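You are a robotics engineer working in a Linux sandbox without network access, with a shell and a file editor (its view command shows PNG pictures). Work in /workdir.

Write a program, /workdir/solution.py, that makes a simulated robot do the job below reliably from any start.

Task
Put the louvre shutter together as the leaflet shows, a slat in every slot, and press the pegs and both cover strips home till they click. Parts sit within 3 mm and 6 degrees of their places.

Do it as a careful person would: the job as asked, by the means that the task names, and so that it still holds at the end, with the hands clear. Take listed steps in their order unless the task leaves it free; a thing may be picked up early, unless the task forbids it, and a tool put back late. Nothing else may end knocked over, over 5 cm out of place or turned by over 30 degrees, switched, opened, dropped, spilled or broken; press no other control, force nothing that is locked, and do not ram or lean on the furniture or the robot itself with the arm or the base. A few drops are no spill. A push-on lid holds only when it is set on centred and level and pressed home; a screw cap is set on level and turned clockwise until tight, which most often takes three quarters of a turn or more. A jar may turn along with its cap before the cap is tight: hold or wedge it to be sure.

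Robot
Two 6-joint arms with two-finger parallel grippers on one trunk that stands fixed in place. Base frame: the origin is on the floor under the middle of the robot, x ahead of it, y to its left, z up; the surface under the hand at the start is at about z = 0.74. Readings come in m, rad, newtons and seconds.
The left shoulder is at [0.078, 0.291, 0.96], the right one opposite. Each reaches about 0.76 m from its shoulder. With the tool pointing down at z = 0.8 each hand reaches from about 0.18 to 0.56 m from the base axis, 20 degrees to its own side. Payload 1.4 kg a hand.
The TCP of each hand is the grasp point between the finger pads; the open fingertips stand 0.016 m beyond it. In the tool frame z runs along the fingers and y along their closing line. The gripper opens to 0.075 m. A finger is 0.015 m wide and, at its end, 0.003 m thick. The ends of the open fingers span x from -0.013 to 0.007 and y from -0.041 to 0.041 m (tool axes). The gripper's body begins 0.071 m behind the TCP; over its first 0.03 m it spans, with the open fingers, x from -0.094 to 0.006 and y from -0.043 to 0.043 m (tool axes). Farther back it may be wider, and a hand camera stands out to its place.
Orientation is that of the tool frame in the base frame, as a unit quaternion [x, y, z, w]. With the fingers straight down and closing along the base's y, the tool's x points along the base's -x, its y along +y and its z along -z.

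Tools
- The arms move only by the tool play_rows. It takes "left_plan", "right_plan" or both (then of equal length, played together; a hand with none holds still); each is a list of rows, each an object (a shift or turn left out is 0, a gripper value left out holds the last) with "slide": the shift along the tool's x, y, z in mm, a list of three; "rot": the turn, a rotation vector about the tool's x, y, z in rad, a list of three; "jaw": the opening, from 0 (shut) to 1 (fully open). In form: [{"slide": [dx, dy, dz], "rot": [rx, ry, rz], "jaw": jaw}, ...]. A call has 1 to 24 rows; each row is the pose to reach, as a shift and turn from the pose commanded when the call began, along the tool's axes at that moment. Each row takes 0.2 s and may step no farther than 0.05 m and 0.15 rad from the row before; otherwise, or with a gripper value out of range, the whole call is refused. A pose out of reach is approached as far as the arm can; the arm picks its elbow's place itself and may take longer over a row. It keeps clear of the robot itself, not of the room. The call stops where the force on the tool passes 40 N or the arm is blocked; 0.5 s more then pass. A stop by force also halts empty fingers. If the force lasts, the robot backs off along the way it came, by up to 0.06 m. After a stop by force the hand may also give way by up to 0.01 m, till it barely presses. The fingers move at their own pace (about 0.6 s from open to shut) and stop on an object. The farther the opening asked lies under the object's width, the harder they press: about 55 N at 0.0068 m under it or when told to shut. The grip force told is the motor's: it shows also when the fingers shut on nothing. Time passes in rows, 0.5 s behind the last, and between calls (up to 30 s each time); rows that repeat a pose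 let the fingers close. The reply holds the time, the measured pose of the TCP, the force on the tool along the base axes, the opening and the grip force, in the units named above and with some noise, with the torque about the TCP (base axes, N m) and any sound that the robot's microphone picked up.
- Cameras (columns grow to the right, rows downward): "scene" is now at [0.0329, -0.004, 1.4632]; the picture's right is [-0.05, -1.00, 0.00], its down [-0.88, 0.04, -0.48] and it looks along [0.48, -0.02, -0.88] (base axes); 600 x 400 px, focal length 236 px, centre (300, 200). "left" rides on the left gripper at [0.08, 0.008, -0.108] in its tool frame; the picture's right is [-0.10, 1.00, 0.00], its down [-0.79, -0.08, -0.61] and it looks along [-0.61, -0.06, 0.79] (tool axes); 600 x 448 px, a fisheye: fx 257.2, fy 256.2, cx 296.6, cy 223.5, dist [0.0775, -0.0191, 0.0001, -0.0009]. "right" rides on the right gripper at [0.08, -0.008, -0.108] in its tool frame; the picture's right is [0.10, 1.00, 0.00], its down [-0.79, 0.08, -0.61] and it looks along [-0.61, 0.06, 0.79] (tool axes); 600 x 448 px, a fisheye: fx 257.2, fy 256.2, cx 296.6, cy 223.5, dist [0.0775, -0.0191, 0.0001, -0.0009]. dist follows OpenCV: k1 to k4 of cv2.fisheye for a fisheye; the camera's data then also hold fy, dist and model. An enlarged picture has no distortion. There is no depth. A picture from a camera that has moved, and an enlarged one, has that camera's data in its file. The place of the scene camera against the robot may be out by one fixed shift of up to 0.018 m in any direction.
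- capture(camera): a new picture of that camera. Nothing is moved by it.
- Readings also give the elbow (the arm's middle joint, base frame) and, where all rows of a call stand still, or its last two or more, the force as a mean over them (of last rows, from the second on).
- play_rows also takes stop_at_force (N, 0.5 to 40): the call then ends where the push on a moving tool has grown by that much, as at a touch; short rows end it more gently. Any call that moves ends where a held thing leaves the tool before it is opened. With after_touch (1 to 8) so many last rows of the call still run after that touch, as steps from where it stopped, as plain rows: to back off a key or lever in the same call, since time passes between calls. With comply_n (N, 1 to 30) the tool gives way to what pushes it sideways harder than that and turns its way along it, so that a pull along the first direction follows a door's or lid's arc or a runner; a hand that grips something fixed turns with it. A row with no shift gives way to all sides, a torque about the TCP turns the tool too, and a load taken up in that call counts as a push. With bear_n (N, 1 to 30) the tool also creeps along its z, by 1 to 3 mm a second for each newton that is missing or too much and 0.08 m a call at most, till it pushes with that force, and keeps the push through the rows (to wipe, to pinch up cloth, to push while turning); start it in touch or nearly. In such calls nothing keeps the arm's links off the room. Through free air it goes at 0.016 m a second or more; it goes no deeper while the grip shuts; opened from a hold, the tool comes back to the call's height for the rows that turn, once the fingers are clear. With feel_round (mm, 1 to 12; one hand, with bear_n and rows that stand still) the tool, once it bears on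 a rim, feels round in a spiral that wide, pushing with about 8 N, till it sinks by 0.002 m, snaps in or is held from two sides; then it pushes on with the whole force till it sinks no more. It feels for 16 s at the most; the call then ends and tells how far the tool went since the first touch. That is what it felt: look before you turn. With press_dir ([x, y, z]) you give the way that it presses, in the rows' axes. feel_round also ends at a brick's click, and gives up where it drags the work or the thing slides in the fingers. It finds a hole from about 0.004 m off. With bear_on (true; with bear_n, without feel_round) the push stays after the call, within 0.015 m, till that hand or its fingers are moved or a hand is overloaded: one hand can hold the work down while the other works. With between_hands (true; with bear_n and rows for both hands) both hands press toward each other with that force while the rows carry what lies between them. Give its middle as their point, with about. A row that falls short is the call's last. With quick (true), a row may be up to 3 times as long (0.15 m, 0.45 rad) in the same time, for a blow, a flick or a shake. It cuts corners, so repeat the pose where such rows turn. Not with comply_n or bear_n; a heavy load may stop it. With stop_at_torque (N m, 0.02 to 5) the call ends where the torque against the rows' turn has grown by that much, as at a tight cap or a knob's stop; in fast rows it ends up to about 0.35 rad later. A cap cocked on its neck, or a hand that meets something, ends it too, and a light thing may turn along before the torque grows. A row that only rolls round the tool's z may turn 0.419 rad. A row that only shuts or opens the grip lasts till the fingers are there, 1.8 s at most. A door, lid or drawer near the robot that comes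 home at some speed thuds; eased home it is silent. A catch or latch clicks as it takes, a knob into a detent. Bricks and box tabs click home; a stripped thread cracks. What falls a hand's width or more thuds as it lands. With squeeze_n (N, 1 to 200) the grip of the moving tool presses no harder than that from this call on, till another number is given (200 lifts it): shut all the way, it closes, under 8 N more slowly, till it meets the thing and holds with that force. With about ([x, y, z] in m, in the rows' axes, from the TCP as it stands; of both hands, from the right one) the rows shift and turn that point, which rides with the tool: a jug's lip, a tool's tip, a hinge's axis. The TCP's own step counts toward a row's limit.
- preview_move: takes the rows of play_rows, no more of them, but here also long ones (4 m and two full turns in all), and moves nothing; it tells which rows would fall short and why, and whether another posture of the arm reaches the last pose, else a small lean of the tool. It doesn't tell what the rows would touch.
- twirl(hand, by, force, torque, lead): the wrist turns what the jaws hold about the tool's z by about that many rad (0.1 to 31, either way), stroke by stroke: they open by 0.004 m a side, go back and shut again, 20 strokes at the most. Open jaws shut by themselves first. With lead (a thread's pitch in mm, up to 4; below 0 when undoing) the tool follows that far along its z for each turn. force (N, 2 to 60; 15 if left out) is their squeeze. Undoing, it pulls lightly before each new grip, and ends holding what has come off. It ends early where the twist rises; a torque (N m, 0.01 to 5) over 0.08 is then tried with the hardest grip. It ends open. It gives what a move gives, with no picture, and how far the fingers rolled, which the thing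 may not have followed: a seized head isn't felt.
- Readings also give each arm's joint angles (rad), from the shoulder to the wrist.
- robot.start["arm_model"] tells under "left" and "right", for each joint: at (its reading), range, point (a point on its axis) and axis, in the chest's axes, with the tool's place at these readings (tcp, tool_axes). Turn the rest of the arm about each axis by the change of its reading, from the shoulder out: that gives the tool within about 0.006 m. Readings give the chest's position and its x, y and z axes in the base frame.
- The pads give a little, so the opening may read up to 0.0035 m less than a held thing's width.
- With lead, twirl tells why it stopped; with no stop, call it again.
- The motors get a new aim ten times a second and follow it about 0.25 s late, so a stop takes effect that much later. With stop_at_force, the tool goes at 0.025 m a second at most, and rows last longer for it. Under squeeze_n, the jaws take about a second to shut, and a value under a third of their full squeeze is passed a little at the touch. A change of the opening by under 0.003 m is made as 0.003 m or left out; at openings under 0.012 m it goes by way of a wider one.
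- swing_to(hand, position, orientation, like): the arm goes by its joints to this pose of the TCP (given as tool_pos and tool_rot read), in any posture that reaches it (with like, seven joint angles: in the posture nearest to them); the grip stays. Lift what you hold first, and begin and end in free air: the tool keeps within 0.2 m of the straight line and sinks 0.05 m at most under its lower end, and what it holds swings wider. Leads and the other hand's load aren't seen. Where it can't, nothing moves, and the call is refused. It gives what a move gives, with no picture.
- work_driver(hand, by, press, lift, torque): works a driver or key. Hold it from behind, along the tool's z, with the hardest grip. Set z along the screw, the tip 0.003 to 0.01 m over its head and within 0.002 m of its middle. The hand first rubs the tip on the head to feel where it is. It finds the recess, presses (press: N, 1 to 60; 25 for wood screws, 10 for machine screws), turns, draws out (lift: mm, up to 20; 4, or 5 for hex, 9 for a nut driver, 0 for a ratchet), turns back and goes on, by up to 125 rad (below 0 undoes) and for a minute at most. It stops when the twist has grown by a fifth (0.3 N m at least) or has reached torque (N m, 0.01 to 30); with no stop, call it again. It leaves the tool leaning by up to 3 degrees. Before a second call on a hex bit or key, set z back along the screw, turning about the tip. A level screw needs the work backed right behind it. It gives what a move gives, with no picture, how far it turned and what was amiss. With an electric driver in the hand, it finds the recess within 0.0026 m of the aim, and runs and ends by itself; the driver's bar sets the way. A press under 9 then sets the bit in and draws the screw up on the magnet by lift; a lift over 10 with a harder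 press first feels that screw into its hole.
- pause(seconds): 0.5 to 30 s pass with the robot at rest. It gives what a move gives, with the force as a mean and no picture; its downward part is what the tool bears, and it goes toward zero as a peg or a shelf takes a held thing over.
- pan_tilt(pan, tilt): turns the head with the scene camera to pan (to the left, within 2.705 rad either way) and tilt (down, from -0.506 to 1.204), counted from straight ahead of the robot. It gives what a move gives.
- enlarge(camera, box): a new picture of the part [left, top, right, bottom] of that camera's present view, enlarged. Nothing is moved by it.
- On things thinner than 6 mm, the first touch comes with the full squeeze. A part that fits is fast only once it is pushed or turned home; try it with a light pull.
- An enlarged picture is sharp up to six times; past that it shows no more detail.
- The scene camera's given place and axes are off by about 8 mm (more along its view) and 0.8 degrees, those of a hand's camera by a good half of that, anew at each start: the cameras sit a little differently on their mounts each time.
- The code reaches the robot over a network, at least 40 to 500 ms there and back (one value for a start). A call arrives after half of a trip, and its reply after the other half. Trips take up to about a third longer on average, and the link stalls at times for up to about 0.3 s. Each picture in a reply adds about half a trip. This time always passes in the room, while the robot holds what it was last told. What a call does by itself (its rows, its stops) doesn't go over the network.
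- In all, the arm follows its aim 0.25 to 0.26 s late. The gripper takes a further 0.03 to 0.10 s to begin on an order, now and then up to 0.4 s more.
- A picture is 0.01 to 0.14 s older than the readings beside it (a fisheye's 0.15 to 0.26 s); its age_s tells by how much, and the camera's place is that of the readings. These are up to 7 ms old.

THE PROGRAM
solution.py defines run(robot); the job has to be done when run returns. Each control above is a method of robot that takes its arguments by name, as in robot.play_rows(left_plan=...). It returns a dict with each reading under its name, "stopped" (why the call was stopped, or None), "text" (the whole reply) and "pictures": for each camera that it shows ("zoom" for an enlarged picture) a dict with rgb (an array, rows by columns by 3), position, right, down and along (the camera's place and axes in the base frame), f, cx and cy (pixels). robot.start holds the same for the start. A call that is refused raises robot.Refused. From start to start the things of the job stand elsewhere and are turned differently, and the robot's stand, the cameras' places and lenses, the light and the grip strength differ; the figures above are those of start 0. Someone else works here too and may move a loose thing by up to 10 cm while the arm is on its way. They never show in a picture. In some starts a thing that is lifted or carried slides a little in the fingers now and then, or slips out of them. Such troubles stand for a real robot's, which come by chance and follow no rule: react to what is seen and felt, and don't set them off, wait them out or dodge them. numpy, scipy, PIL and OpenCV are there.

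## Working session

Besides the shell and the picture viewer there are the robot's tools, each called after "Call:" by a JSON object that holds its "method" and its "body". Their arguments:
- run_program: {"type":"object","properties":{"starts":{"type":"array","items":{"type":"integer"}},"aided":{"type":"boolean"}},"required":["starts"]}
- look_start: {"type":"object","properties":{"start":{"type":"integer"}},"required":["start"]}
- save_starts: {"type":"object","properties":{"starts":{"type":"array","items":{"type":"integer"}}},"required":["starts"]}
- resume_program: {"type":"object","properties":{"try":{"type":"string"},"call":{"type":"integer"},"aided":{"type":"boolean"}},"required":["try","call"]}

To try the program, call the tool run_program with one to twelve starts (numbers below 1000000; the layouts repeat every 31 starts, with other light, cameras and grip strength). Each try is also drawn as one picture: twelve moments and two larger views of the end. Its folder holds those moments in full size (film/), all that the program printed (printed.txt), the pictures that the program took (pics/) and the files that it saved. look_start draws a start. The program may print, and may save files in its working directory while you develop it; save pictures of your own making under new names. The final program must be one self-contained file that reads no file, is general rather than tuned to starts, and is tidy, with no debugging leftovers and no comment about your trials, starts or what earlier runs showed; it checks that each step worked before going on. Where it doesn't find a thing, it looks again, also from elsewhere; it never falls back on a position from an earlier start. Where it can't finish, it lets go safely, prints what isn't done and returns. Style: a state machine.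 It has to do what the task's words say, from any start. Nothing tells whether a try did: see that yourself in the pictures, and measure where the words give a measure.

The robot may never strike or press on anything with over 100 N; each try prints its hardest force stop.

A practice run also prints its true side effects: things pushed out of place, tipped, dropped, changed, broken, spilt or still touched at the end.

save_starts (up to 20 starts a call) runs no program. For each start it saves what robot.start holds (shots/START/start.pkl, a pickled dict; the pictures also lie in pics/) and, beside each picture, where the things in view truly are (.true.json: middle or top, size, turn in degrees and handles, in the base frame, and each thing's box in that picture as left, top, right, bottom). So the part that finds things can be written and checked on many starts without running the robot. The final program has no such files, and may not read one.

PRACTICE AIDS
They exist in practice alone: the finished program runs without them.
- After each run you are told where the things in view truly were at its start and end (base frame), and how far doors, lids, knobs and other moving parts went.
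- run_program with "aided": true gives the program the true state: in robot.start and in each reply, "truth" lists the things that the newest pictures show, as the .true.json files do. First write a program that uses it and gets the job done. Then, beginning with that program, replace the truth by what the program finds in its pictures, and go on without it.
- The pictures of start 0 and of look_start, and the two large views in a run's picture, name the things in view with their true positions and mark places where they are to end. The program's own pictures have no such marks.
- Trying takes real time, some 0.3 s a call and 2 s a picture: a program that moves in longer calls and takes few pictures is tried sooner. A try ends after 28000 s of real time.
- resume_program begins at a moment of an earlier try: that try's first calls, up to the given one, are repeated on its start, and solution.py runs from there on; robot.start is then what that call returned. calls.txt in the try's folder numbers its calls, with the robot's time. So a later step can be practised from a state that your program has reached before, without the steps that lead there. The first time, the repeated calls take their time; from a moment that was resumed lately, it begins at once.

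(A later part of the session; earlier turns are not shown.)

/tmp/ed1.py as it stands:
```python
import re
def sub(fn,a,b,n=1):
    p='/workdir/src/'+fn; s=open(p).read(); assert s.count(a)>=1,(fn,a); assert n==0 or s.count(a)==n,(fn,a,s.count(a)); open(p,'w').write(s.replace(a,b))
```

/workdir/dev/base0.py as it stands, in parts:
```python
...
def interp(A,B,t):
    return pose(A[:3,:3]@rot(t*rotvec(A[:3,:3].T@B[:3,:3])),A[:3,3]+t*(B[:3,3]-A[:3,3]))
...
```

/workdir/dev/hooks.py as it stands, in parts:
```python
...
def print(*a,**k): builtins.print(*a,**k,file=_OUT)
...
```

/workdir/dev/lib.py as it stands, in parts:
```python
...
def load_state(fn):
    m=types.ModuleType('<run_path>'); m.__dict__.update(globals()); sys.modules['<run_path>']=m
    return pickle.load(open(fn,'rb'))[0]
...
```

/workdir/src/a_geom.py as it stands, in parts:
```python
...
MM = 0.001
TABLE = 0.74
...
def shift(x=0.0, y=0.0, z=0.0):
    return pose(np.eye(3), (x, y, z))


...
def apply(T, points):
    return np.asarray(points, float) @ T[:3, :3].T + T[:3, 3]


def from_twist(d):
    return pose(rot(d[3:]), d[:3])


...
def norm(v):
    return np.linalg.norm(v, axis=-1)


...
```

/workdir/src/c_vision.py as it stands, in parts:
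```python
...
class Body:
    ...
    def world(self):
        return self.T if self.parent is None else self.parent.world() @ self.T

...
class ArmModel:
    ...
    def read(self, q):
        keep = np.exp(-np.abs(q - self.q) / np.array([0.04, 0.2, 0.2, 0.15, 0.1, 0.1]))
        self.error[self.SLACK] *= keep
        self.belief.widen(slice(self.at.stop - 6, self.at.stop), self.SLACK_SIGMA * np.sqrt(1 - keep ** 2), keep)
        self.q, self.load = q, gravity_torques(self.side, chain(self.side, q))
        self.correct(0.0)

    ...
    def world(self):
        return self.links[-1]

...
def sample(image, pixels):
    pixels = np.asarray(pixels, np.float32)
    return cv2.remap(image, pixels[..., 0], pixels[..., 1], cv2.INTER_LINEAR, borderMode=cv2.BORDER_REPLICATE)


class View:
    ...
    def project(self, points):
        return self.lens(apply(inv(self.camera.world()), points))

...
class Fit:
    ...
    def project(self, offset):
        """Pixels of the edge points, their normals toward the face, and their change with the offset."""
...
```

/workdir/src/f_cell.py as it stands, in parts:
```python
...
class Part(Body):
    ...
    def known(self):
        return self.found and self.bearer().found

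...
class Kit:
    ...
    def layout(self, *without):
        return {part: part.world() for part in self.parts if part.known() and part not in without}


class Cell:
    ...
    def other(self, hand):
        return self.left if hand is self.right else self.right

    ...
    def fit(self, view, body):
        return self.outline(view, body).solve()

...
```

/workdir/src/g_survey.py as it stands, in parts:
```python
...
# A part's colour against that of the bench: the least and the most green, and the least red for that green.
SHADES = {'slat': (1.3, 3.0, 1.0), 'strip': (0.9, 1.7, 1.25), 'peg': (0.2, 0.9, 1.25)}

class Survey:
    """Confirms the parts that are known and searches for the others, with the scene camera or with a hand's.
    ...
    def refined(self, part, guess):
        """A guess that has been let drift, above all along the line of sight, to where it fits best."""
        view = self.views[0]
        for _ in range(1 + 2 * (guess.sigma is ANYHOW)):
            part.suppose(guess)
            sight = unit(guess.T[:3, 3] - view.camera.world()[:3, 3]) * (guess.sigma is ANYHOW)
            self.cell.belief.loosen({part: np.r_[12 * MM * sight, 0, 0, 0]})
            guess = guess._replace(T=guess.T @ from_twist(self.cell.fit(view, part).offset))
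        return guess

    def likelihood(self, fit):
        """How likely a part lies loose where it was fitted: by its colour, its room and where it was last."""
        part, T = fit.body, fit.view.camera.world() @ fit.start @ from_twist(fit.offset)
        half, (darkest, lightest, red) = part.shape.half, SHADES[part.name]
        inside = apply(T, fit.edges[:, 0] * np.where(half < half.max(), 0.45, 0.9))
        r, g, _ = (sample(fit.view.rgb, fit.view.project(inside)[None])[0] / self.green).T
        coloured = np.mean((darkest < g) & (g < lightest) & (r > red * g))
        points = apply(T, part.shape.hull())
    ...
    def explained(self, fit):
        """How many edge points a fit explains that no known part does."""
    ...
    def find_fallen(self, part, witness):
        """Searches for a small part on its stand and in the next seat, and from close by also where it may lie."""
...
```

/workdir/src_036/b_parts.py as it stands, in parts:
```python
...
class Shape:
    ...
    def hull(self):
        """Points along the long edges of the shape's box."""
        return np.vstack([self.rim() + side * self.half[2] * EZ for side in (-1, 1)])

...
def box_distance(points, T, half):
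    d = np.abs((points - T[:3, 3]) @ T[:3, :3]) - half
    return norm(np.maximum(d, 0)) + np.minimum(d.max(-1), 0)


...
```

```bash
cd /workdir && cat src/c_vision.py | sed -n 1,312p; cat src/d_search.py
```

```text
# ---------------------------------------------------------------- the belief

class Belief:
    """A joint Gaussian over the errors of all its members (arms, cameras, parts)."""

    def __init__(self):
        self.cov, self.members = np.zeros((0, 0)), []

    def enrol(self, member, sigma):
        member.at = slice(len(self.cov), len(self.cov) + len(sigma))
        self.cov = np.pad(self.cov, (0, len(sigma)))
        self.members.append(member)
        self.widen(member.at, sigma)

    def widen(self, at, sigma, keep=1.0):
        """Keeps a share of what is known of some errors and adds new doubt to them."""
        keep = np.broadcast_to(keep, len(sigma))
        self.cov[at] *= keep[:, None]
        self.cov[:, at] *= keep
        self.cov[at, at] += np.diag(np.square(sigma))

    def loosen(self, moves):
        """Allows for bodies having moved together, each by a shift and turn in its parent's axes."""
        mode = np.zeros(len(self.cov))
        for body, move in moves.items():
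            mode[body.at] = (np.reshape(move, (2, 3)) @ body.T[:3, :3]).ravel()
        self.cov += np.outer(mode, mode)

    def update(self, H, residual):
        """A Kalman update with measurements of unit variance."""
        gain = np.linalg.solve(H @ self.cov @ H.T + np.eye(len(H)), H @ self.cov).T
        error = gain @ residual
        self.cov = self.cov - gain @ H @ self.cov
        self.cov = (self.cov + self.cov.T) / 2
        for member in self.members:
            member.correct(error[member.at])


class Body:
    """Something rigid, with an uncertain pose on its parent (None: the room)."""

    def __init__(self, belief, T, sigma, parent=None, shape=None, name=''):
        self.belief, self.T, self.parent, self.shape, self.name = belief, T.copy(), parent, shape, name
        belief.enrol(self, sigma)

    def world(self):
        return self.T if self.parent is None else self.parent.world() @ self.T

    def jacobian(self):
        J = np.zeros((6, len(self.belief.cov))) if self.parent is None else self.parent.jacobian()
        J[:, self.at] += adjoint(self.world())
        return J

    def correct(self, error):
        self.T = self.T @ from_twist(error)

    def put(self, parent, T, sigma):
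        self.parent, self.T = parent, T.copy()
        self.belief.widen(self.at, sigma, 0.0)

    def doubt(self, sigma, pivot=np.eye(4)):
        """Allows for its having moved along and about the axes of a pose on it."""
        self.belief.cov[self.at, self.at] += adjoint(pivot) * np.square(sigma) @ adjoint(pivot).T


def on_plane(distance, angle):
    """The doubt about something that lies flat."""
    return np.array([distance, distance, 0.1 * MM, 0.001, 0.001, angle])


SHOVED = on_plane(3 * MM, 0.02)


class ArmModel:
    """Where a tool truly is, given the joint readings.

    The errors are the arm's seat, joint offsets, sag under gravity and slack that changes as it moves.
    """
    SEAT, OFFSET, SAG, SLACK = (slice(6 * i, 6 * i + 6) for i in range(4))
    SLACK_SIGMA = np.array([1.3, 1.0, 1.0, 2.5, 2.2, 2.5]) * MM

    def __init__(self, belief, side, q):
        self.belief, self.side, self.error = belief, side, np.zeros(24)
        self.error[self.SAG] = np.array([0, 0.7, 1.5, 3.5, 0.5, 0]) * MM
        sigma = np.r_[15, 15, 10, 12, 12, 15, 15, 15, 20, 35, 25, 25, 0, 0.6, 1, 3, 3, 0] * MM
        belief.enrol(self, np.r_[sigma, self.SLACK_SIGMA])
        self.q = q
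        self.read(q)

    def read(self, q):
        keep = np.exp(-np.abs(q - self.q) / np.array([0.04, 0.2, 0.2, 0.15, 0.1, 0.1]))
        self.error[self.SLACK] *= keep
        self.belief.widen(slice(self.at.stop - 6, self.at.stop), self.SLACK_SIGMA * np.sqrt(1 - keep ** 2), keep)
        self.q, self.load = q, gravity_torques(self.side, chain(self.side, q))
        self.correct(0.0)

    def seat(self):
        return shift(*arm_base(self.side)) @ from_twist(self.error[self.SEAT]) @ shift(*-arm_base(self.side))

    def bias(self, load):
        return self.error[self.OFFSET] + self.error[self.SAG] * load + self.error[self.SLACK]

    def correct(self, error):
        self.error += error
        self.links = self.seat() @ np.array(chain(self.side, self.q + self.bias(self.load)))

    def world(self):
        return self.links[-1]

    def jacobian(self):
        J, joints = np.zeros((6, len(self.belief.cov))), joint_twists(self.side, self.links)
        J[:, self.at] = np.c_[adjoint(shift(*arm_base(self.side))), joints, joints * self.load, joints]
        return J

    def pose_at(self, q):
        return self.seat() @ forward(self.side, q + self.bias(self.load))

    def rough_joints(self, T):
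        """The readings that go with true tool poses (..., 4, 4), with the sag as it is now."""
        return inverse(self.side, inv(self.seat()) @ T) - self.bias(self.load)

    def joints_for(self, T):
        q = inverse(self.side, inv(self.seat()) @ T)
        if np.isnan(q).any():
            raise Setback('a pose is out of reach')
        return q - self.bias(gravity_torques(self.side, chain(self.side, q - self.bias(self.load))))


# ---------------------------------------------------------------- pictures

def camera_pose(picture):
    U, _, V = np.linalg.svd(np.c_[picture['right'], picture['down'], picture['along']])
    return pose(U @ V, picture['position'])


def sample(image, pixels):
    pixels = np.asarray(pixels, np.float32)
    return cv2.remap(image, pixels[..., 0], pixels[..., 1], cv2.INTER_LINEAR, borderMode=cv2.BORDER_REPLICATE)


class View:
    """A picture and the camera that took it. Once it is `past`, the hands are no longer where it shows them.

    A search notes the edges of the `known` parts in it.
    """

    def __init__(self, picture, camera):
        self.camera, self.rgb, self.known, self.past = camera, np.float32(picture['rgb']), None, False
        self.size = np.array(self.rgb.shape[1::-1])
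        self.focal = np.array([picture['f'], picture.get('fy', picture['f'])])
        self.centre = np.array([picture['cx'], picture['cy']]) - 0.5
        self.dist = picture['dist'] if picture.get('model') == 'fisheye' else None
        self.level = max(np.percentile(self.rgb[::4, ::4, 1], 70), 40) / 120

    def lens(self, points):
        """Pixels of points given in the camera's axes."""
        if self.dist is None:
            return self.centre + self.focal * points[..., :2] / np.maximum(points[..., 2:], MM)
        radius = norm(points[..., :2])
        angle = np.arctan2(radius, points[..., 2])
        bent = angle * np.polyval(np.r_[self.dist[::-1], 1], angle ** 2)
        return self.centre + self.focal * points[..., :2] * (bent / np.maximum(radius, 1e-9))[..., None]

    def project(self, points):
        return self.lens(apply(inv(self.camera.world()), points))

    def shows(self, pixels, margin=4):
        inside = ((pixels > margin) & (pixels < self.size - 1 - margin)).all(-1)
        return inside if self.dist is None else inside & (norm(pixels - self.centre) < 1.08 * self.focal[0])

    def channel(self, colour, blur):
        return cv2.GaussianBlur(self.rgb @ colour / np.float32(self.level), (0, 0), blur)


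def first_hit(eye, rays, shape, T, grow=0.0):
    """How far rays go till they enter a shape; infinite where they miss it."""
    eye, rays = apply(inv(T), eye), rays @ T[:3, :3]
    nearest = np.full(len(rays), np.inf)
    for planes in shape.pieces:
        slope = rays @ planes[:, :3].T
        reach = (grow - planes[:, 3] - planes[:, :3] @ eye) / np.where(np.abs(slope) < 1e-9, 1e-9, slope)
        enter = np.where(slope <= -1e-9, reach, -np.inf).max(1)
        leave = np.where(slope > -1e-9, reach, np.inf).min(1)
        nearest = np.where((enter < leave) & (enter > 0), np.minimum(nearest, enter), nearest)
    return nearest


class Fit:
    """The pose of a body that lays its edges on those of a picture."""
    FLOOR = np.array([0.15, 0.15, 0.15, 1.5, 1.5, 1.5]) * MM
    CONTRAST = 6.0

    def __init__(self, view, body, others):
        self.view, self.body = view, body
        self.start = inv(view.camera.world()) @ body.world()
        self.H = adjoint(inv(body.world())) @ (body.jacobian() - view.camera.jacobian())
        self.cov = self.H @ body.belief.cov @ self.H.T + np.diag(self.FLOOR ** 2) / 100
        self.others = [(shape, inv(body.world()) @ T, grow, alike) for shape, T, grow, alike in others]
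        self.image = view.channel(body.shape.colour, 0.6)
        self.offset, self.info, self.score, self.count = np.zeros(6), np.zeros((6, 6)), 0.0, 0
        self.edges = self.visible_edges(self.offset)

    def visible_edges(self, offset):
        shape, T = self.body.shape, self.start @ from_twist(offset)
        eye, up = inv(T)[:3, 3], self.body.world()[2, :3]
        place, _, _, face, beyond = shape.edges.transpose(1, 0, 2)
        rays = unit(place - eye)
        outline = (rays * beyond).sum(1) > -0.02
        lit = ((face - beyond) @ up > 0.6) & (self.body.name not in ('peg', 'strip'))
        seen = apply(T, place)
        edges = shape.edges[((rays * face).sum(1) < -0.02) & (outline | lit) & (seen[:, 2] > 0)
                            & self.view.shows(self.view.lens(seen))]
        place, tangent, inward = edges[:, :3].transpose(1, 0, 2)
        rays, distance = unit(place - eye), norm(place - eye)
        outward = unit(np.cross(rays, tangent))
        outward *= -np.sign((outward * inward).sum(1))[:, None]
        past = unit(rays + outward * 2 / self.view.focal[0])
        keep = first_hit(eye, rays, shape, np.eye(4)) > distance - 2 * MM
        own = first_hit(eye, past, shape, np.eye(4)) + 8 * MM
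        for other, U, grow, alike in self.others:
            keep &= first_hit(eye, rays, other, U, grow) > distance + grow
            if alike:
                keep &= first_hit(eye, past, other, U) >= own
        return edges[keep]

    def project(self, offset):
        """Pixels of the edge points, their normals toward the face, and their change with the offset."""
        T = self.start @ from_twist(offset)
        place, tangent, inward = self.edges[:, :3].transpose(1, 0, 2)
        pixels = self.view.lens(apply(T, place))
        G = np.stack([self.view.lens(apply(T, place + 1e-5 * e)) - pixels for e in np.eye(3)], -1) / 1e-5
        normals = unit(np.einsum('nij,nj->ni', G, tangent)) @ [[0, 1], [-1, 0]]
        normals *= np.sign(np.einsum('ni,nij,nj->n', normals, G, inward))[:, None]
        return pixels, normals, np.concatenate([G, np.cross(place[:, None], G)], -1)

    def guesses(self, count=3):
        """Likely offsets, from scoring many draws on ever sharper pictures."""
        pixels, normals, J = (a[::len(self.edges) // 150 + 1] for a in self.project(np.zeros(6)))
        values, vectors = np.linalg.eigh(self.cov)
        root = vectors * np.sqrt(np.maximum(values, 0))
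        moves = (J @ root).reshape(-1, 6)
        values, vectors = np.linalg.eigh(moves.T @ moves / len(pixels))
        root, moves, spread = root @ vectors, moves @ vectors, np.sqrt(np.maximum(values, 1e-9))
        if spread.max() < 1.2:
            return [np.zeros(6)]
        random = np.random.default_rng(0)
        best, jitter = np.zeros((1, 6)), np.full(6, 1.4)
        for blur in np.geomspace(max(spread.max() / 5, 1.5), 1.2, 4):
            image = self.view.channel(self.body.shape.colour, blur)
            slopes = np.dstack(np.gradient(image)[::-1]) * np.float32(blur * 2.5 / 25)
            draws = np.vstack([best, best[np.arange(2500) % len(best)] + random.normal(size=(2500, 6)) * jitter])
            seen = sample(slopes, pixels + (draws @ moves.T).reshape(len(draws), -1, 2))
            merit = np.tanh((seen * normals).sum(-1)).mean(1) - 0.004 * (draws ** 2).sum(1)
            draws, best = draws[np.argsort(-merit)[:600]], []
            while len(draws) and len(best) < 12:
                best.append(draws[0])
                draws = draws[norm((draws - draws[0]) * spread) > 1.5 * blur]
            best, jitter = np.array(best), np.minimum(0.8 * blur / spread, 0.8)
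        return list(best[:count] @ root.T)

    def measure(self, pixels, normals, reach):
        """How far along the normals the picture's edges lie, and how strong they are."""
        steps = np.arange(-reach - 1.5, reach + 1.51, 0.5)
        line = pixels[:, None] + steps[:, None] * normals[:, None]
        along = normals[:, None] @ [[0, 1], [-1, 0]]
        profile = sum(sample(self.image, line + k * along) for k in (-1, 0, 1)) / 3
        slope, steps, rows = profile[:, 4:] - profile[:, :-4], steps[2:-2], np.arange(len(pixels))
        peak = (slope[:, 1:-1] >= slope[:, :-2]) & (slope[:, 1:-1] > slope[:, 2:])
        j = 1 + np.argmax(peak * slope[:, 1:-1] * np.exp(-0.5 * (steps[1:-1] / reach) ** 2), 1)
        a, b, c = slope[rows, j - 1], slope[rows, j], slope[rows, j + 1]
        where = steps[j] + 0.25 * np.clip((a - c) / np.minimum(a - 2 * b + c, -1e-6), -2, 2)
        return where, np.where(peak[rows, j - 1] & (b > self.CONTRAST), b, 0.0)

    def refine(self, offset):
        """Fits the offset, along with how much too fat the picture shows the body."""
        prior, fat = np.linalg.inv(self.cov), 0.0
        self.edges = self.visible_edges(offset)
        if len(self.edges) < 8:
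            return 0.0, offset, np.zeros((6, 6)), np.zeros(6), self.edges
        coarse = max(1.0, 0.3 * MM * self.view.focal[0] / norm(self.start[:3, 3]))
        for reach in np.array([4, 3, 2, 2]) * coarse:
            pixels, normals, J = self.project(offset)
            J = np.einsum('ni,nij->nj', normals, J)
            where, strength = self.measure(pixels, normals, reach)
            target = where + J @ offset
            for _ in range(3):
                miss = target - J @ offset - fat
                weight = np.minimum(strength / 20, 1) / (1 + (2.5 * miss / reach) ** 2) ** 2 * (3 / reach) ** 2
                share = weight / (weight.sum() + 4 / coarse ** 2)
                spare = (J - share @ J).T * weight
                info, pull = spare @ J, spare @ target
                offset = np.linalg.solve(info + prior, pull)
                fat = np.clip(share @ (target - J @ offset), -coarse, coarse)
        agree = (strength > 0) * np.exp(-0.5 * ((target - J @ offset - fat / 2) / (0.8 * coarse)) ** 2)
        return agree.mean() - 0.002 * offset @ prior @ offset, offset, info, pull, self.edges

    def solve(self):
        if len(self.edges) >= 8:
            results = [self.refine(guess) for guess in self.guesses()]
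            self.score, self.offset, self.info, self.pull, self.edges = max(results, key=lambda r: r[0])
            self.count = len(self.edges)
        return self

    def accept(self):
        """Tells the belief what was seen, allowing for small errors that all edge points share."""
        soften = np.linalg.inv(np.eye(6) + self.info * self.FLOOR ** 2)
        info, pull = soften @ self.info, soften @ self.pull
        values, vectors = np.linalg.eigh((info + info.T) / 2)
        root, vectors = np.sqrt(values[values > 1]), vectors[:, values > 1]
        self.body.belief.update((vectors * root).T @ self.H, vectors.T @ pull / root)


# ---------------------------------------------------------------- finding things on the bench

CELL = 2 * MM
GRID_ORIGIN, GRID_SIZE = np.array([0.1, -0.7]), (420, 650)
GRID = GRID_ORIGIN + CELL * np.dstack(np.meshgrid(*map(np.arange, GRID_SIZE)))
MIDDLE = (np.abs(GRID - (0.5, -0.12)) < (0.13, 0.25)).all(-1)


def top_view(views, z):
    """The pictures laid on the level plane at height z; columns run along x and rows along y."""
    points = np.dstack([GRID, np.full(GRID.shape[:2], z)])
    image, best = np.zeros(points.shape, np.float32), np.zeros(GRID.shape[:2])
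    for view in views:
        pixels = view.project(points)
        merit = np.minimum(pixels, view.size - 1 - pixels).min(-1) * view.focal[0] ** 2
        image[merit > best] = sample(view.rgb, pixels)[merit > best]
        best = np.maximum(best, merit)
    return image / np.float32(views[0].level)


def cells(points):
    """Rows and columns of the grid under points."""
    index = np.clip(np.nan_to_num((points[..., :2] - GRID_ORIGIN) / CELL + 0.5), 0, np.array(GRID_SIZE) - 1).astype(int)
    return index[..., 1], index[..., 0]


def outline(points):
    """The convex outline of points, as a polygon on the grid."""
    return cv2.convexHull(np.int32(np.round((points[:, :2] - GRID_ORIGIN) / CELL)))


def disc(radius):
    size = 2 * round(radius / CELL) + 1
    return cv2.getStructuringElement(cv2.MORPH_ELLIPSE, (size, size))


def woodiness(image):
    """Above 0 for wood, below 0 for the green that covers most of a top view's middle."""
    tint = (image[..., 0] - image[..., 1]) / (image[..., 0] + image[..., 1] + 20)
    return tint - np.percentile(np.append(tint[MIDDLE & image.any(-1)], 0), 30) - 0.055


def bench_colour(views):
    image = top_view(views, TABLE)
    green = MIDDLE & (woodiness(image) < 0) & (image[..., 1] > 1.15 * image[..., 2])
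    return np.median(image[green], 0) * views[0].level if green.any() else np.full(3, 100.0)


def find_bars(image, colour, length, width, count, row=(0,), least=0.4, within=((0, 0), 2.0)):
    """The best places (merit, x, y, yaw) in a top view for a wooden rectangle, or for a row of them side by side."""
    side = int(np.hypot(*GRID_SIZE))
    value, wood = image @ np.float32(colour), np.clip(woodiness(image) * 30, -1, 1)
    layers = np.dstack([cv2.Sobel(value, -1, 1, 0) / 80, cv2.Sobel(value, -1, 0, 1) / 80, wood])
    long, wide = round(length / CELL), max(1, round(width / CELL))
    found = []
    for yaw in np.linspace(0, np.pi, round(0.6 * long) + 10, endpoint=False):
        back = np.c_[rot((0, 0, yaw))[:2, :2], np.zeros(2)]
        back[:, 2] = np.array(GRID_SIZE) / 2 - back[:, :2] @ (side / 2, side / 2)
        turned = cv2.warpAffine(cv2.transform(layers, rot((0, 0, -yaw))), back, (side, side),
                                flags=cv2.INTER_LINEAR | cv2.WARP_INVERSE_MAP)
        along, across, wood = cv2.split(np.clip(turned, -1, 1))
        along, across = cv2.blur(along, (1, wide)), cv2.blur(across, (long, 1))
        merit = 3 * cv2.blur(wood, (long, wide)) - 3
        for sign in (1, -1):
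            merit += np.roll(cv2.dilate(sign * across, np.ones((3, 1))), sign * wide // 2, 0)
            merit += 0.7 * np.roll(cv2.dilate(sign * along, np.ones((1, 5))), sign * long // 2, 1)
        merit = cv2.GaussianBlur(sum(np.roll(merit, -round(y / CELL), 0) for y in row) / len(row) / 3.4, (0, 0), 0.8)
        for v, u in np.argwhere((merit > least) & (merit >= cv2.dilate(merit, np.ones((9, 9))))):
            found.append((merit[v, u], *(GRID_ORIGIN + CELL * (back @ (u, v, 1))), yaw))
    found, best = np.array(sorted(found, reverse=True)).reshape(-1, 4), []
    found = found[norm(found[:, 1:3] - within[0]) < within[1]]
    while len(found) and len(best) < count:
        best.append(found[0])
        local = (found[:, 1:3] - found[0, 1:3]) @ rot((0, 0, found[0, 3]))[:2, :2]
        found = found[(np.abs(local[:, 0]) > length / 2) | (np.abs(local[:, 1]) > max(0.8 * width, 18 * MM))]
    return best


class Bench:
    """A map of the bench without the kit: its free top, and what stands on it or beside it."""
    WALL_GAP = 25 * MM

    def __init__(self, views, known):
        image = cv2.GaussianBlur(top_view(views, TABLE), (0, 0), 0.8)
        green = np.uint8((woodiness(image) < 0) & (image[..., 1] > 1.15 * image[..., 2]))
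        green = cv2.morphologyEx(cv2.morphologyEx(green, cv2.MORPH_CLOSE, disc(4 * MM)), cv2.MORPH_OPEN, disc(4 * MM))
        x, y = GRID[..., 0], GRID[..., 1]
        rows = np.abs(y[:, 0] + 0.05) < 0.3
        self.front = np.percentile(np.where(green, x, 9).min(1)[rows], 30)
        columns = (x[0] > self.front + 0.02) & (x[0] < 0.9)
        self.left_edge = np.percentile(np.where(green, y, -9).max(0)[columns], 75)
        eye, hidden = views[0].camera.world()[:3, 3], np.zeros_like(green)
        for points in known:
            cv2.fillConvexPoly(hidden, outline(eye + (points - eye) * ((TABLE - eye[2]) / (points - eye)[:, 2:])), 1)
        on_top = (x > self.front) & (y < self.left_edge)
        other = np.uint8(on_top & ((green | cv2.dilate(hidden, disc(6 * MM))) == 0))
        other = cv2.morphologyEx(other, cv2.MORPH_OPEN, disc(6 * MM))
        tall = cv2.dilate(cv2.morphologyEx(other, cv2.MORPH_OPEN, disc(0.05)), disc(0.03)) & other
        tall = (tall > 0) & (x > 0.55) | (y > self.left_edge + self.WALL_GAP)
        self.to_low, self.to_tall, self.room = (CELL * cv2.distanceTransform(np.uint8(~taken), cv2.DIST_L2, 5)
                                                for taken in (other > 0, tall, (other > 0) | ~on_top))
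```

```bash
cd /workdir && cat > dev/ff2.py <<'EOF'
exec(open('/workdir/dev/lib.py').read())
def mm(v): return np.round(np.asarray(v)*1e3,1)
LAST={'036_start5':(.465,.214,.85),'036_start1':(.429,.032,.86),'036_start11':(.479,-.201,.9)}
_merit=Survey.merit
def merit(self,part,guess,*views):
    m=_merit(self,part,guess,*views)
    if len(views)>1:
        fits=[self.cell.fit(v,part) for v in views]; fit=fits[0]
        T=fit.view.camera.world() @ fit.start @ from_twist(fit.offset); half=part.shape.half
        if fit.count:
            inside = apply(T, fit.edges[:, 0] * np.where(half < half.max(), 0.45, 0.9))
            r, g, b = (sample(fit.view.rgb, fit.view.project(inside)[None])[0] / self.green).T
            points = apply(T, part.shape.hull())
            room = min(points[:, 2].min() - TABLE, *(box_distance(points, U, other.shape.half).min() for other, U in self.kit.layout().items() if other.shape.pieces))
            print('    ',round(m,2),getattr(guess.parent,'name',0),mm(T[:3,3]).round(),T[2,:3].round(1),[(round(f.score,2),f.count,round(self.explained(f))) for f in fits],'g',np.percentile(g,[10,50,90]).round(2),'r/g',np.percentile(r/g,[10,50,90]).round(2),'room',mm(room),'lik',round(self.likelihood(fit),2))
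    return m
Survey.merit=merit
for name in sys.argv[1:]:
    S,part,tiles=load_state(f'/tmp/ff/{name}_hand.pkl'); c=S.cell; t=time.time(); part.last=np.array(LAST[name.rsplit('_',1)[0]])
    for v in S.views: v.past=False; v.known=None
    for v in tiles: v.past=True; v.known=None
    for p in c.kit.parts: p.failures=[]
    W=Survey.__new__(Survey); W.tiles=tiles; print(name); S.find_fallen(part,W)
EOF
(python3 dev/ff2.py 036_start5_602 036_start5_660 > /tmp/o1.txt 2>&1 & python3 dev/ff2.py 036_start11_306 036_start11_276 036_start11_284 > /tmp/o2.txt 2>&1; wait); cut -c1-220 /tmp/o1.txt /tmp/o2.txt
```

```text
036_start5_602
     0.31 0 [512. 224. 770.] [-0.1  0.8  0.6] [(np.float64(0.72), 163, 118), (np.float64(0.76), 176, 134)] g [1.05 1.18 1.49] r/g [1.28 1.29 1.32] room 12.6 lik 0.47
     0.32 0 [512. 224. 770.] [-0.1  0.8  0.6] [(np.float64(0.75), 165, 123), (np.float64(0.76), 176, 134)] g [1.05 1.18 1.49] r/g [1.28 1.29 1.32] room 11.9 lik 0.48
     0.01 0 [351. 229. 755.] [0. 1. 0.] [(np.float64(0.63), 145, 11), (np.float64(0.01), 128, 2)] g [0.85 0.93 1.1 ] r/g [1.26 1.27 1.29] room 0.1 lik 0.18
     0.16 0 [354. 230. 764.] [0.  0.3 0.9] [(np.float64(1.0), 56, 3), (np.float64(0.36), 107, 39)] g [1.05 1.33 1.41] r/g [1.25 1.26 1.28] room -2.6 lik 0.72
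     0.2 0 [508. 227. 756.] [-0.  -0.4  0.9] [(np.float64(0.51), 129, 65), (np.float64(0.35), 132, 47)] g [1.08 1.2  1.49] r/g [1.28 1.29 1.31] room -2.1 lik 0.53
     0.32 0 [512. 224. 770.] [-0.1  0.8  0.6] [(np.float64(0.75), 165, 123), (np.float64(0.76), 176, 134)] g [1.05 1.18 1.49] r/g [1.28 1.29 1.32] room 11.9 lik 0.48
     0.15 0 [512. 223. 777.] [-0.  -0.9  0.5] [(np.float64(0.39), 173, 67), (np.float64(0.34), 176, 59)] g [1.04 1.17 1.46] r/g [1.27 1.3  1.32] room 24.8 lik 0.47
     0.03 slat rack [396. 235. 768.] [0. 0. 1.] [(np.float64(0.02), 140, 3), (np.float64(0.03), 173, 6)] g [0.46 0.73 0.9 ] r/g [1.04 1.4  1.46] room 12.1 lik 0.19
     0.36 0 [513. 223. 765.] [-0.2  1.   0.1] [(np.float64(0.95), 117, 111), (np.float64(0.9), 183, 165)] g [1.05 1.15 1.47] r/g [1.28 1.3  1.32] room 9.7 lik 0.45
     0.08 slat rack [625. 266. 769.] [0. 0. 1.] [(np.float64(0.11), 130, 15), (np.float64(0.05), 176, 9)] g [0.48 0.73 0.78] r/g [0.99 1.4  1.47] room 12.4 lik 0.16
     0.07 0 [513. 224. 774.] [-0.1 -0.9  0.4] [(np.float64(0.71), 70, 50), (np.float64(0.44), 142, 63)] g [1.03 1.07 1.18] r/g [1.3  1.31 1.33] room 21.4 lik 0.2
FALLEN slat True [(0.36, 0, [513.0, 223.0, 765.0], [-0.2, 1.0, 0.1]), (0.32, 0, [512.0, 224.0, 770.0], [-0.1, 0.8, 0.6]), (0.32, 0, [512.0, 224.0, 770.0], [-0.1, 0.8, 0.6]), (0.31, 0, [512.0, 224.0, 770.0], [-0.1, 0.8, 0
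036_start5_660
     0.33 0 [512. 229. 766.] [-0.1  0.8  0.6] [(np.float64(0.68), 173, 119), (np.float64(0.67), 176, 118)] g [1.05 1.2  1.49] r/g [1.28 1.29 1.31] room 9.8 lik 0.55
     0.4 0 [513. 230. 764.] [-0.1  1.   0.1] [(np.float64(0.92), 116, 107), (np.float64(0.9), 136, 123)] g [1.04 1.15 1.49] r/g [1.28 1.3  1.32] room 11.3 lik 0.5
     0.4 0 [513. 229. 764.] [-0.1  1.   0.1] [(np.float64(0.92), 116, 107), (np.float64(0.9), 136, 123)] g [1.04 1.15 1.49] r/g [1.28 1.3  1.32] room 11.3 lik 0.5
     0.32 0 [512. 229. 766.] [-0.1  0.8  0.6] [(np.float64(0.65), 173, 112), (np.float64(0.66), 176, 116)] g [1.05 1.2  1.49] r/g [1.28 1.29 1.31] room 9.4 lik 0.55
     0.26 0 [510. 234. 769.] [-0.  -0.7  0.8] [(np.float64(0.58), 154, 89), (np.float64(0.5), 176, 89)] g [1.08 1.17 1.49] r/g [1.27 1.29 1.31] room 14.4 lik 0.54
     0.4 0 [513. 229. 764.] [-0.1 -1.  -0.1] [(np.float64(0.91), 162, 147), (np.float64(0.91), 136, 123)] g [1.05 1.15 1.49] r/g [1.28 1.29 1.32] room 11.4 lik 0.51
     0.4 0 [513. 229. 764.] [-0.1 -1.  -0.1] [(np.float64(0.91), 162, 148), (np.float64(0.91), 180, 164)] g [1.05 1.15 1.49] r/g [1.28 1.29 1.32] room 11.7 lik 0.5
     0.26 0 [502. 216. 743.] [-0.  1.  0.] [(np.float64(0.35), 180, 63), (np.float64(0.61), 180, 110)] g [1.05 1.2  1.49] r/g [1.28 1.29 1.31] room 0.1 lik 0.56
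     0.01 0 [348. 229. 755.] [0.  0.1 1. ] [(np.float64(0.99), 49, 1), (np.float64(0.09), 176, 15)] g [1.08 1.12 1.15] r/g [1.26 1.27 1.28] room -3.7 lik 0.17
     0.03 0 [343. 228. 752.] [ 0.1  0.9 -0.5] [(np.float64(0.42), 196, 32), (np.float64(0.02), 171, 3)] g [0.91 0.98 1.66] r/g [1.23 1.26 1.27] room -5.0 lik 0.36
     0.07 slat rack [626. 267. 769.] [ 0. -0.  1.] [(np.float64(0.1), 134, 14), (np.float64(0.05), 176, 9)] g [0.47 0.75 0.79] r/g [0.99 1.39 1.48] room 12.8 lik 0.16
     0.03 slat rack [396. 235. 768.] [ 0. -0.  1.] [(np.float64(0.03), 137, 4), (np.float64(0.03), 173, 5)] g [0.45 0.72 0.92] r/g [1.05 1.4  1.44] room 12.0 lik 0.19
FALLEN slat True [(0.4, 0, [513.0, 229.0, 764.0], [-0.1, -1.0, -0.1]), (0.4, 0, [513.0, 229.0, 764.0], [-0.1, 1.0, 0.1]), (0.4, 0, [513.0, 229.0, 764.0], [-0.1, 1.0, 0.1]), (0.4, 0, [513.0, 229.0, 764.0], [-0.1, -1.0, -0
036_start11_306
     0.4 stile [ 527. -197.  764.] [0. 0. 1.] [(np.float64(0.46), 53, 25), (np.float64(0.39), 53, 20)] g [0.28 0.74 1.4 ] r/g [1.32 1.45 1.72] room -3.5 lik 0.72
     0.41 0 [ 480. -200.  766.] [ 0.7 -0.2  0.7] [(np.float64(0.73), 64, 46), (np.float64(0.19), 62, 11)] g [0.44 0.67 0.71] r/g [1.38 1.53 1.68] room -0.3 lik 1.0
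     0.19 0 [ 388. -174.  794.] [0.1 0.3 0.9] [(np.float64(0.6), 122, 73), (np.float64(0.14), 115, 16)] g [0.5  0.95 1.42] r/g [1.34 1.4  1.58] room 1.4 lik 0.57
     0.35 stile [ 527. -197.  772.] [0. 0. 1.] [(np.float64(0.38), 69, 26), (np.float64(0.36), 69, 25)] g [0.3  1.27 1.53] r/g [1.31 1.34 1.68] room -11.5 lik 0.3
     0.15 0 [ 480. -214.  790.] [-1.  0.  0.] [(np.float64(0.46), 109, 50), (np.float64(0.18), 109, 19)] g [0.49 0.94 1.35] r/g [1.01 1.38 1.62] room 15.3 lik 0.54
     0.0 0 [ 315. -217.  766.] [-0. -0.  1.] [(np.float64(0.0), 74, 0), (np.float64(0.08), 74, 6)] g [1.14 1.18 1.2 ] r/g [1.38 1.39 1.41] room -5.2 lik 0.14
     0.27 0 [ 398. -185.  790.] [0.9 0.  0.5] [(np.float64(0.52), 112, 58), (np.float64(0.16), 106, 17)] g [0.34 0.63 1.21] r/g [1.33 1.38 1.46] room 5.0 lik 0.85
     0.43 0 [ 480. -206.  783.] [-0.  0.  1.] [(np.float64(1.0), 93, 93), (np.float64(0.89), 90, 80)] g [0.42 0.54 0.7 ] r/g [1.51 1.61 1.71] room -9.6 lik 0.53
     0.26 stile [ 527. -197.  780.] [0. 0. 1.] [(np.float64(0.31), 87, 27), (np.float64(0.24), 87, 21)] g [0.31 1.5  1.53] r/g [1.31 1.34 1.66] room -12.9 lik 0.25
     0.31 0 [ 387. -184.  767.] [-0.8 -0.1  0.6] [(np.float64(0.41), 95, 39), (np.float64(0.46), 95, 44)] g [0.28 0.65 1.31] r/g [1.2  1.36 1.63] room 2.6 lik 0.77
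     0.16 0 [ 391. -188.  773.] [ 1.  -0.   0.3] [(np.float64(0.47), 89, 42), (np.float64(0.22), 82, 18)] g [0.33 0.55 0.99] r/g [1.33 1.39 1.48] room -9.2 lik 0.52
     0.24 peg holder [ 309. -204.  766.] [-0. -0.  1.] [(np.float64(0.18), 74, 13), (np.float64(0.33), 77, 25)] g [0.41 1.16 1.19] r/g [1.16 1.38 1.51] room -5.0 lik 0.26
FALLEN peg True [(0.43, 0, [480.0, -206.0, 783.0], [-0.0, 0.0, 1.0]), (0.41, 0, [480.0, -200.0, 766.0], [0.7, -0.2, 0.7]), (0.4, 'stile', [526.0, -197.0, 764.0], [0.0, 0.0, 1.0]), (0.35, 'stile', [526.0, -197.0, 772.0], 
036_start11_276
     0.27 stile [ 526. -192.  764.] [0. 0. 1.] [(np.float64(0.45), 53, 24), (np.float64(0.13), 53, 7)] g [0.19 0.68 1.4 ] r/g [1.3  1.44 1.85] room -3.5 lik 0.6
     0.26 0 [ 415. -188.  805.] [-0.2 -0.1  1. ] [(np.float64(0.48), 122, 58), (np.float64(0.12), 118, 14)] g [0.29 0.53 0.62] r/g [1.08 1.41 1.46] room 14.4 lik 0.94
     0.07 0 [ 341. -214.  789.] [0.  0.1 1. ] [(np.float64(0.22), 115, 26), (np.float64(0.06), 115, 7)] g [0.28 0.92 1.13] r/g [1.34 1.41 1.57] room 9.3 lik 0.57
     0.29 stile [ 526. -192.  772.] [0. 0. 1.] [(np.float64(0.37), 69, 26), (np.float64(0.23), 69, 16)] g [0.22 1.27 1.51] r/g [1.29 1.32 1.83] room -11.5 lik 0.26
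     0.43 0 [ 479. -196.  767.] [ 0.6 -0.2  0.7] [(np.float64(0.7), 68, 48), (np.float64(0.26), 64, 16)] g [0.42 0.64 0.71] r/g [1.42 1.5  1.67] room -0.3 lik 1.0
     0.69 0 [ 480. -202.  787.] [-0.1  0.   1. ] [(np.float64(1.0), 101, 101), (np.float64(0.94), 98, 93)] g [0.41 0.46 0.7 ] r/g [1.5  1.64 1.71] room -6.0 lik 0.78
     0.2 0 [ 363. -193.  799.] [-1.  -0.1  0.3] [(np.float64(0.53), 109, 58), (np.float64(0.09), 112, 10)] g [0.24 0.34 0.44] r/g [1.03 1.32 1.42] room 13.8 lik 0.75
     0.19 stile [ 526. -192.  780.] [0. 0. 1.] [(np.float64(0.3), 87, 26), (np.float64(0.09), 87, 7)] g [0.23 1.46 1.51] r/g [1.29 1.32 1.81] room -12.8 lik 0.22
     0.21 0 [ 404. -196.  773.] [-0.2  0.   1. ] [(np.float64(0.41), 106, 43), (np.float64(0.13), 114, 15)] g [0.29 0.54 0.62] r/g [1.21 1.41 1.48] room -4.2 lik 0.86
     0.1 0 [ 313. -216.  768.] [-1.  -0.   0.1] [(np.float64(0.38), 109, 41), (np.float64(0.03), 106, 3)] g [0.22 1.05 1.15] r/g [1.39 1.41 1.67] room -0.8 lik 0.54
     0.17 peg holder [ 309. -204.  766.] [-0. -0.  1.] [(np.float64(0.01), 74, 0), (np.float64(0.34), 77, 26)] g [1.07 1.14 1.18] r/g [1.19 1.38 1.4 ] room -5.0 lik 0.19
     0.11 0 [ 318. -214.  774.] [-1.   0.1  0.2] [(np.float64(0.33), 109, 36), (np.float64(0.14), 109, 16)] g [0.22 1.1  1.15] r/g [1.38 1.41 1.69] room 4.4 lik 0.55
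FALLEN peg True [(0.69, 0, [480.0, -202.0, 786.0], [-0.1, 0.0, 1.0]), (0.43, 0, [479.0, -196.0, 767.0], [0.7, -0.2, 0.7]), (0.29, 'stile', [526.0, -192.0, 772.0], [0.0, 0.0, 1.0]), (0.27, 'stile', [526.0, -192.0, 764.0],
036_start11_284
     0.35 0 [346. 211. 744.] [-1.  0. -0.] [(np.float64(0.89), 59, 52), (np.float64(0.1), 56, 6)] g [0.19 0.23 0.34] r/g [1.53 1.64 1.7 ] room -0.0 lik 0.75
     0.4 0 [432. 158. 828.] [ 1.  -0.1 -0.2] [(np.float64(0.77), 109, 84), (np.float64(0.48), 106, 51)] g [0.13 0.24 0.32] r/g [1.55 1.64 1.81] room 37.0 lik 0.71
     0.39 0 [465. 170. 797.] [1.  0.  0.1] [(np.float64(0.91), 109, 99), (np.float64(0.4), 109, 44)] g [0.11 0.26 0.35] r/g [1.54 1.64 1.93] room 12.0 lik 0.67
     0.29 0 [346. 212. 744.] [ 1. -0.  0.] [(np.float64(0.74), 59, 44), (np.float64(0.08), 56, 4)] g [0.18 0.23 0.32] r/g [1.52 1.64 1.7 ] room -0.1 lik 0.73
     0.4 0 [464. 171. 793.] [ 1.   0.1 -0. ] [(np.float64(0.91), 109, 99), (np.float64(0.38), 109, 42)] g [0.12 0.26 0.34] r/g [1.55 1.63 1.95] room 9.8 lik 0.69
     0.59 0 [430. 160. 823.] [ 1.   0.  -0.1] [(np.float64(0.82), 109, 89), (np.float64(0.91), 109, 100)] g [0.14 0.25 0.32] r/g [1.55 1.63 1.79] room 33.5 lik 0.75
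     0.46 0 [441. 166. 800.] [ 1.  -0.  -0.2] [(np.float64(0.86), 106, 91), (np.float64(0.65), 106, 69)] g [0.1  0.25 0.31] r/g [1.56 1.63 1.94] room 8.7 lik 0.68
     0.43 0 [465. 167. 796.] [-1.   0.1 -0. ] [(np.float64(0.83), 109, 90), (np.float64(0.44), 106, 47)] g [0.17 0.28 0.35] r/g [1.54 1.6  1.88] room 11.8 lik 0.75
     0.56 0 [442. 166. 802.] [ 1.   0.2 -0.1] [(np.float64(0.87), 109, 95), (np.float64(0.94), 106, 99)] g [0.12 0.25 0.32] r/g [1.56 1.63 1.92] room 11.9 lik 0.69
     0.39 0 [464. 168. 791.] [-1.   0.1  0.2] [(np.float64(0.8), 106, 84), (np.float64(0.35), 106, 37)] g [0.19 0.29 0.35] r/g [1.54 1.6  1.79] room 7.4 lik 0.75
     0.22 0 [380. 214. 744.] [-1.  0. -0.] [(np.float64(0.45), 109, 49), (np.float64(0.0), 53, 0)] g [0.19 0.25 0.34] r/g [1.52 1.61 1.71] room 0.0 lik 0.75
     0.52 0 [441. 165. 801.] [-1.  -0.   0.1] [(np.float64(0.77), 106, 81), (np.float64(0.78), 106, 83)] g [0.2  0.27 0.32] r/g [1.56 1.61 1.76] room 10.6 lik 0.75
FALLEN peg True [(0.59, 0, [430.0, 160.0, 823.0], [1.0, 0.0, -0.1]), (0.56, 0, [442.0, 166.0, 802.0], [1.0, 0.2, -0.0]), (0.52, 0, [441.0, 164.0, 800.0], [-1.0, -0.0, 0.1]), (0.46, 0, [441.0, 170.0, 802.0], [1.0, -0.0, -
```

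```bash
cd /workdir && cat > /tmp/e.py <<'EOF'
exec(open('/tmp/ed1.py').read())
sub('g_survey.py',"'slat': (1.3, 3.0, 1.0)","'slat': (1.05, 3.0, 1.0)",1)
sub('g_survey.py','''            guess = guess._replace(T=guess.T @ from_twist(self.cell.fit(view, part).offset))
        return guess
''','''            guess = guess._replace(T=guess.T @ from_twist(self.cell.fit(view, part).offset))
        nearer = [shift(*-step * MM * sight) @ guess.T for step in range(0, 16, 2)]
        return guess._replace(T=next((T for T in nearer if self.room(part, T) > -2 * MM), guess.T))

    def room(self, part, T):
        """How far a part at some pose is from the bench and from the parts that are known."""
        points = apply(T, part.shape.hull())
        return min(points[:, 2].min() - TABLE, *(box_distance(points, U, other.shape.half).min()
                                                 for other, U in self.kit.layout().items() if other.shape.pieces))
''',1)
sub('g_survey.py','''        points = apply(T, part.shape.hull())
        room = min(points[:, 2].min() - TABLE, *(box_distance(points, U, other.shape.half).min()
                                                 for other, U in self.kit.layout().items() if other.shape.pieces))
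        near = np.exp(-(norm((T[:3, 3] - part.last)[:2]) / 0.15) ** 2)
        return min(0.2 + coloured, 1) * np.interp(room, (-10 * MM, -3 * MM), (0.5, 1)) * (0.75 + 0.25 * near)
''','''        rests = np.interp(self.room(part, T) / MM, (-10, -3, 14, 28), (0.5, 1, 1, 0.5))
        near = np.exp(-(norm((T[:3, 3] - part.last)[:2]) / 0.15) ** 2)
        return min(0.2 + coloured, 1) * rests * (0.75 + 0.25 * near)
''',1)
EOF
python3 /tmp/e.py; grep -n "\.last" src/*.py
(python3 dev/ff.py /tmp/a1.png 036_start5_602 036_start5_660 036_start5_454 036_start5_604 036_start1_345 > /tmp/o1.txt 2>&1 & python3 dev/ff.py /tmp/a2.png 036_start11_306 036_start11_276 036_start11_284 036_start11_314 036_start5_607 > /tmp/o2.txt 2>&1; wait); cut -c1-260 /tmp/o1.txt /tmp/o2.txt
```

```text
src/f_cell.py:21:        self.seat = self.origin = self.last = None
src/f_cell.py:147:            part.last = part.world()[:3, 3]
src/g_survey.py:242:        near = np.exp(-(norm((T[:3, 3] - part.last)[:2]) / 0.15) ** 2)
src/g_survey.py:282:        part.place(None, shift(*part.last), ROUGH)
src/i_work.py:154:        part.last, hand.held, hand.way_out = T[:3, 3], None, None
src/j_job.py:44:        places = [part.last for part in self.kit.missing() if part.last is not None]
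036_start5_602 FALLEN slat True [(0.83, 0, [513.0, 223.0, 765.0], [-0.2, 1.0, 0.1]), (0.82, 0, [513.0, 223.0, 765.0], [-0.2, 1.0, 0.1]), (0.8, 0, [513.0, 223.0, 766.0], [-0.1, -1.0, 0.0]), (0.68, 0, [512.0, 224.0, 770.0], [-0.1, 0.8, 0.6]), (0.68, 0, [512.0, 2
   -> True [512.5 223.1 766.8] [-0.11  0.98  0.16] 30 s
   move ('insert', 'left', np.float64(3.9), array([-29.6,  16.4,  -0. ]))
036_start5_660 FALLEN slat True [(0.82, 0, [513.0, 229.0, 764.0], [-0.1, -1.0, -0.0]), (0.82, 0, [513.0, 229.0, 764.0], [-0.1, 1.0, 0.1]), (0.82, 0, [513.0, 229.0, 764.0], [-0.1, -1.0, -0.1]), (0.82, 0, [513.0, 229.0, 764.0], [-0.1, -1.0, -0.1]), (0.82, 0, [51
   -> True [513.3 229.6 765.7] [-0.11 -0.99 -0.08] 32 s
   move ('insert', 'left', np.float64(3.8), array([-29.6, -16.4,   0. ]))
036_start5_454 FALLEN slat True [(0.78, 0, [469.0, 217.0, 788.0], [0.3, 0.9, -0.3]), (0.78, 0, [469.0, 217.0, 788.0], [0.3, 0.9, -0.2]), (0.74, 0, [469.0, 217.0, 788.0], [0.3, 0.9, -0.2]), (0.55, 0, [466.0, 214.0, 779.0], [0.3, -0.7, 0.7]), (0.48, 0, [474.0, 2
   -> True [469.3 216.8 787.4] [ 0.3   0.94 -0.13] 24 s
MARGIN -8.0 False
   move None
036_start5_604 FALLEN slat True [(0.83, 0, [513.0, 223.0, 765.0], [-0.2, 1.0, 0.2]), (0.83, 0, [513.0, 223.0, 765.0], [-0.2, 1.0, 0.1]), (0.8, 0, [513.0, 223.0, 765.0], [-0.2, -1.0, -0.0]), (0.8, 0, [513.0, 223.0, 765.0], [-0.2, -1.0, -0.0]), (0.69, 0, [512.0,
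   -> True [512.6 223.1 766.7] [-0.11  0.98  0.18] 27 s
   move ('insert', 'left', np.float64(4.0), array([-29.6,  16.4,  -0. ]))
036_start1_345 FALLEN slat True [(0.64, 0, [407.0, 44.0, 785.0], [0.1, -0.7, 0.7]), (0.6, 0, [408.0, 44.0, 786.0], [0.1, -0.7, 0.7]), (0.54, 0, [399.0, 45.0, 766.0], [0.2, 0.9, -0.3]), (0.52, 0, [407.0, 43.0, 792.0], [0.2, -0.6, 0.7]), (0.49, 0, [414.0, 54.0, 
   -> True [403.2  46.  767.4] [ 0.2  -0.74  0.64] 16 s
   move ('insert', 'right', np.float64(2.0), array([  0.5, -14.8,   0. ]))
036_start11_306 FALLEN peg True [(0.9, 0, [480.0, -204.0, 791.0], [-0.0, 0.0, 1.0]), (0.41, 0, [480.0, -200.0, 766.0], [0.7, -0.2, 0.7]), (0.4, 'stile', [526.0, -197.0, 764.0], [0.0, 0.0, 1.0]), (0.35, 'stile', [526.0, -197.0, 772.0], [0.0, 0.0, 1.0]), (0.31, 
   -> True [ 479.6 -203.4  791.8] [-0.02  0.01  1.  ] 19 s
   move ('insert', 'right', np.float64(1.1), array([ 0.5,  0. , 28.5]))
036_start11_276 FALLEN peg True [(0.89, 0, [480.0, -200.0, 792.0], [-0.1, 0.0, 1.0]), (0.43, 0, [479.0, -196.0, 767.0], [0.7, -0.2, 0.7]), (0.29, 'stile', [526.0, -192.0, 772.0], [0.0, 0.0, 1.0]), (0.27, 'stile', [526.0, -192.0, 764.0], [0.0, 0.0, 1.0]), (0.26
   -> True [ 479.6 -203.1  783.3] [-0.01  0.    1.  ] 20 s
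   move ('insert', 'right', np.float64(1.2), array([-0.5,  0.2, 28.5]))
036_start11_284 FALLEN peg True [(0.56, 0, [442.0, 166.0, 802.0], [1.0, 0.2, -0.0]), (0.52, 0, [441.0, 164.0, 800.0], [-1.0, -0.0, 0.1]), (0.46, 0, [441.0, 170.0, 802.0], [1.0, -0.0, -0.2]), (0.43, 0, [465.0, 167.0, 796.0], [-1.0, 0.1, -0.0]), (0.4, 0, [464.0,
   -> False [ 479. -201.  900.] [0. 0. 1.] 27 s
036_start11_314 FALLEN peg True [(0.38, 0, [349.0, 170.0, 744.0], [1.0, 0.0, -0.0]), (0.36, 0, [470.0, 166.0, 812.0], [1.0, -0.1, -0.1]), (0.33, 0, [470.0, 165.0, 814.0], [1.0, 0.0, -0.1]), (0.28, 0, [492.0, 168.0, 810.0], [1.0, -0.1, -0.2]), (0.28, 0, [423.0,
   -> False [ 479. -201.  900.] [0. 0. 1.] 26 s
036_start5_607 FALLEN slat True [(0.81, 0, [514.0, 224.0, 767.0], [-0.1, 1.0, 0.3]), (0.8, 0, [513.0, 224.0, 760.0], [-0.1, 1.0, 0.0]), (0.8, 0, [514.0, 224.0, 764.0], [-0.1, 1.0, 0.2]), (0.78, 0, [516.0, 227.0, 762.0], [-0.1, 1.0, 0.0]), (0.73, 0, [513.0, 223
   -> True [513.2 223.4 765.2] [-0.11  0.98  0.16] 29 s
   move ('insert', 'left', np.float64(4.2), array([-29.6,  16.4,  -0. ]))
```

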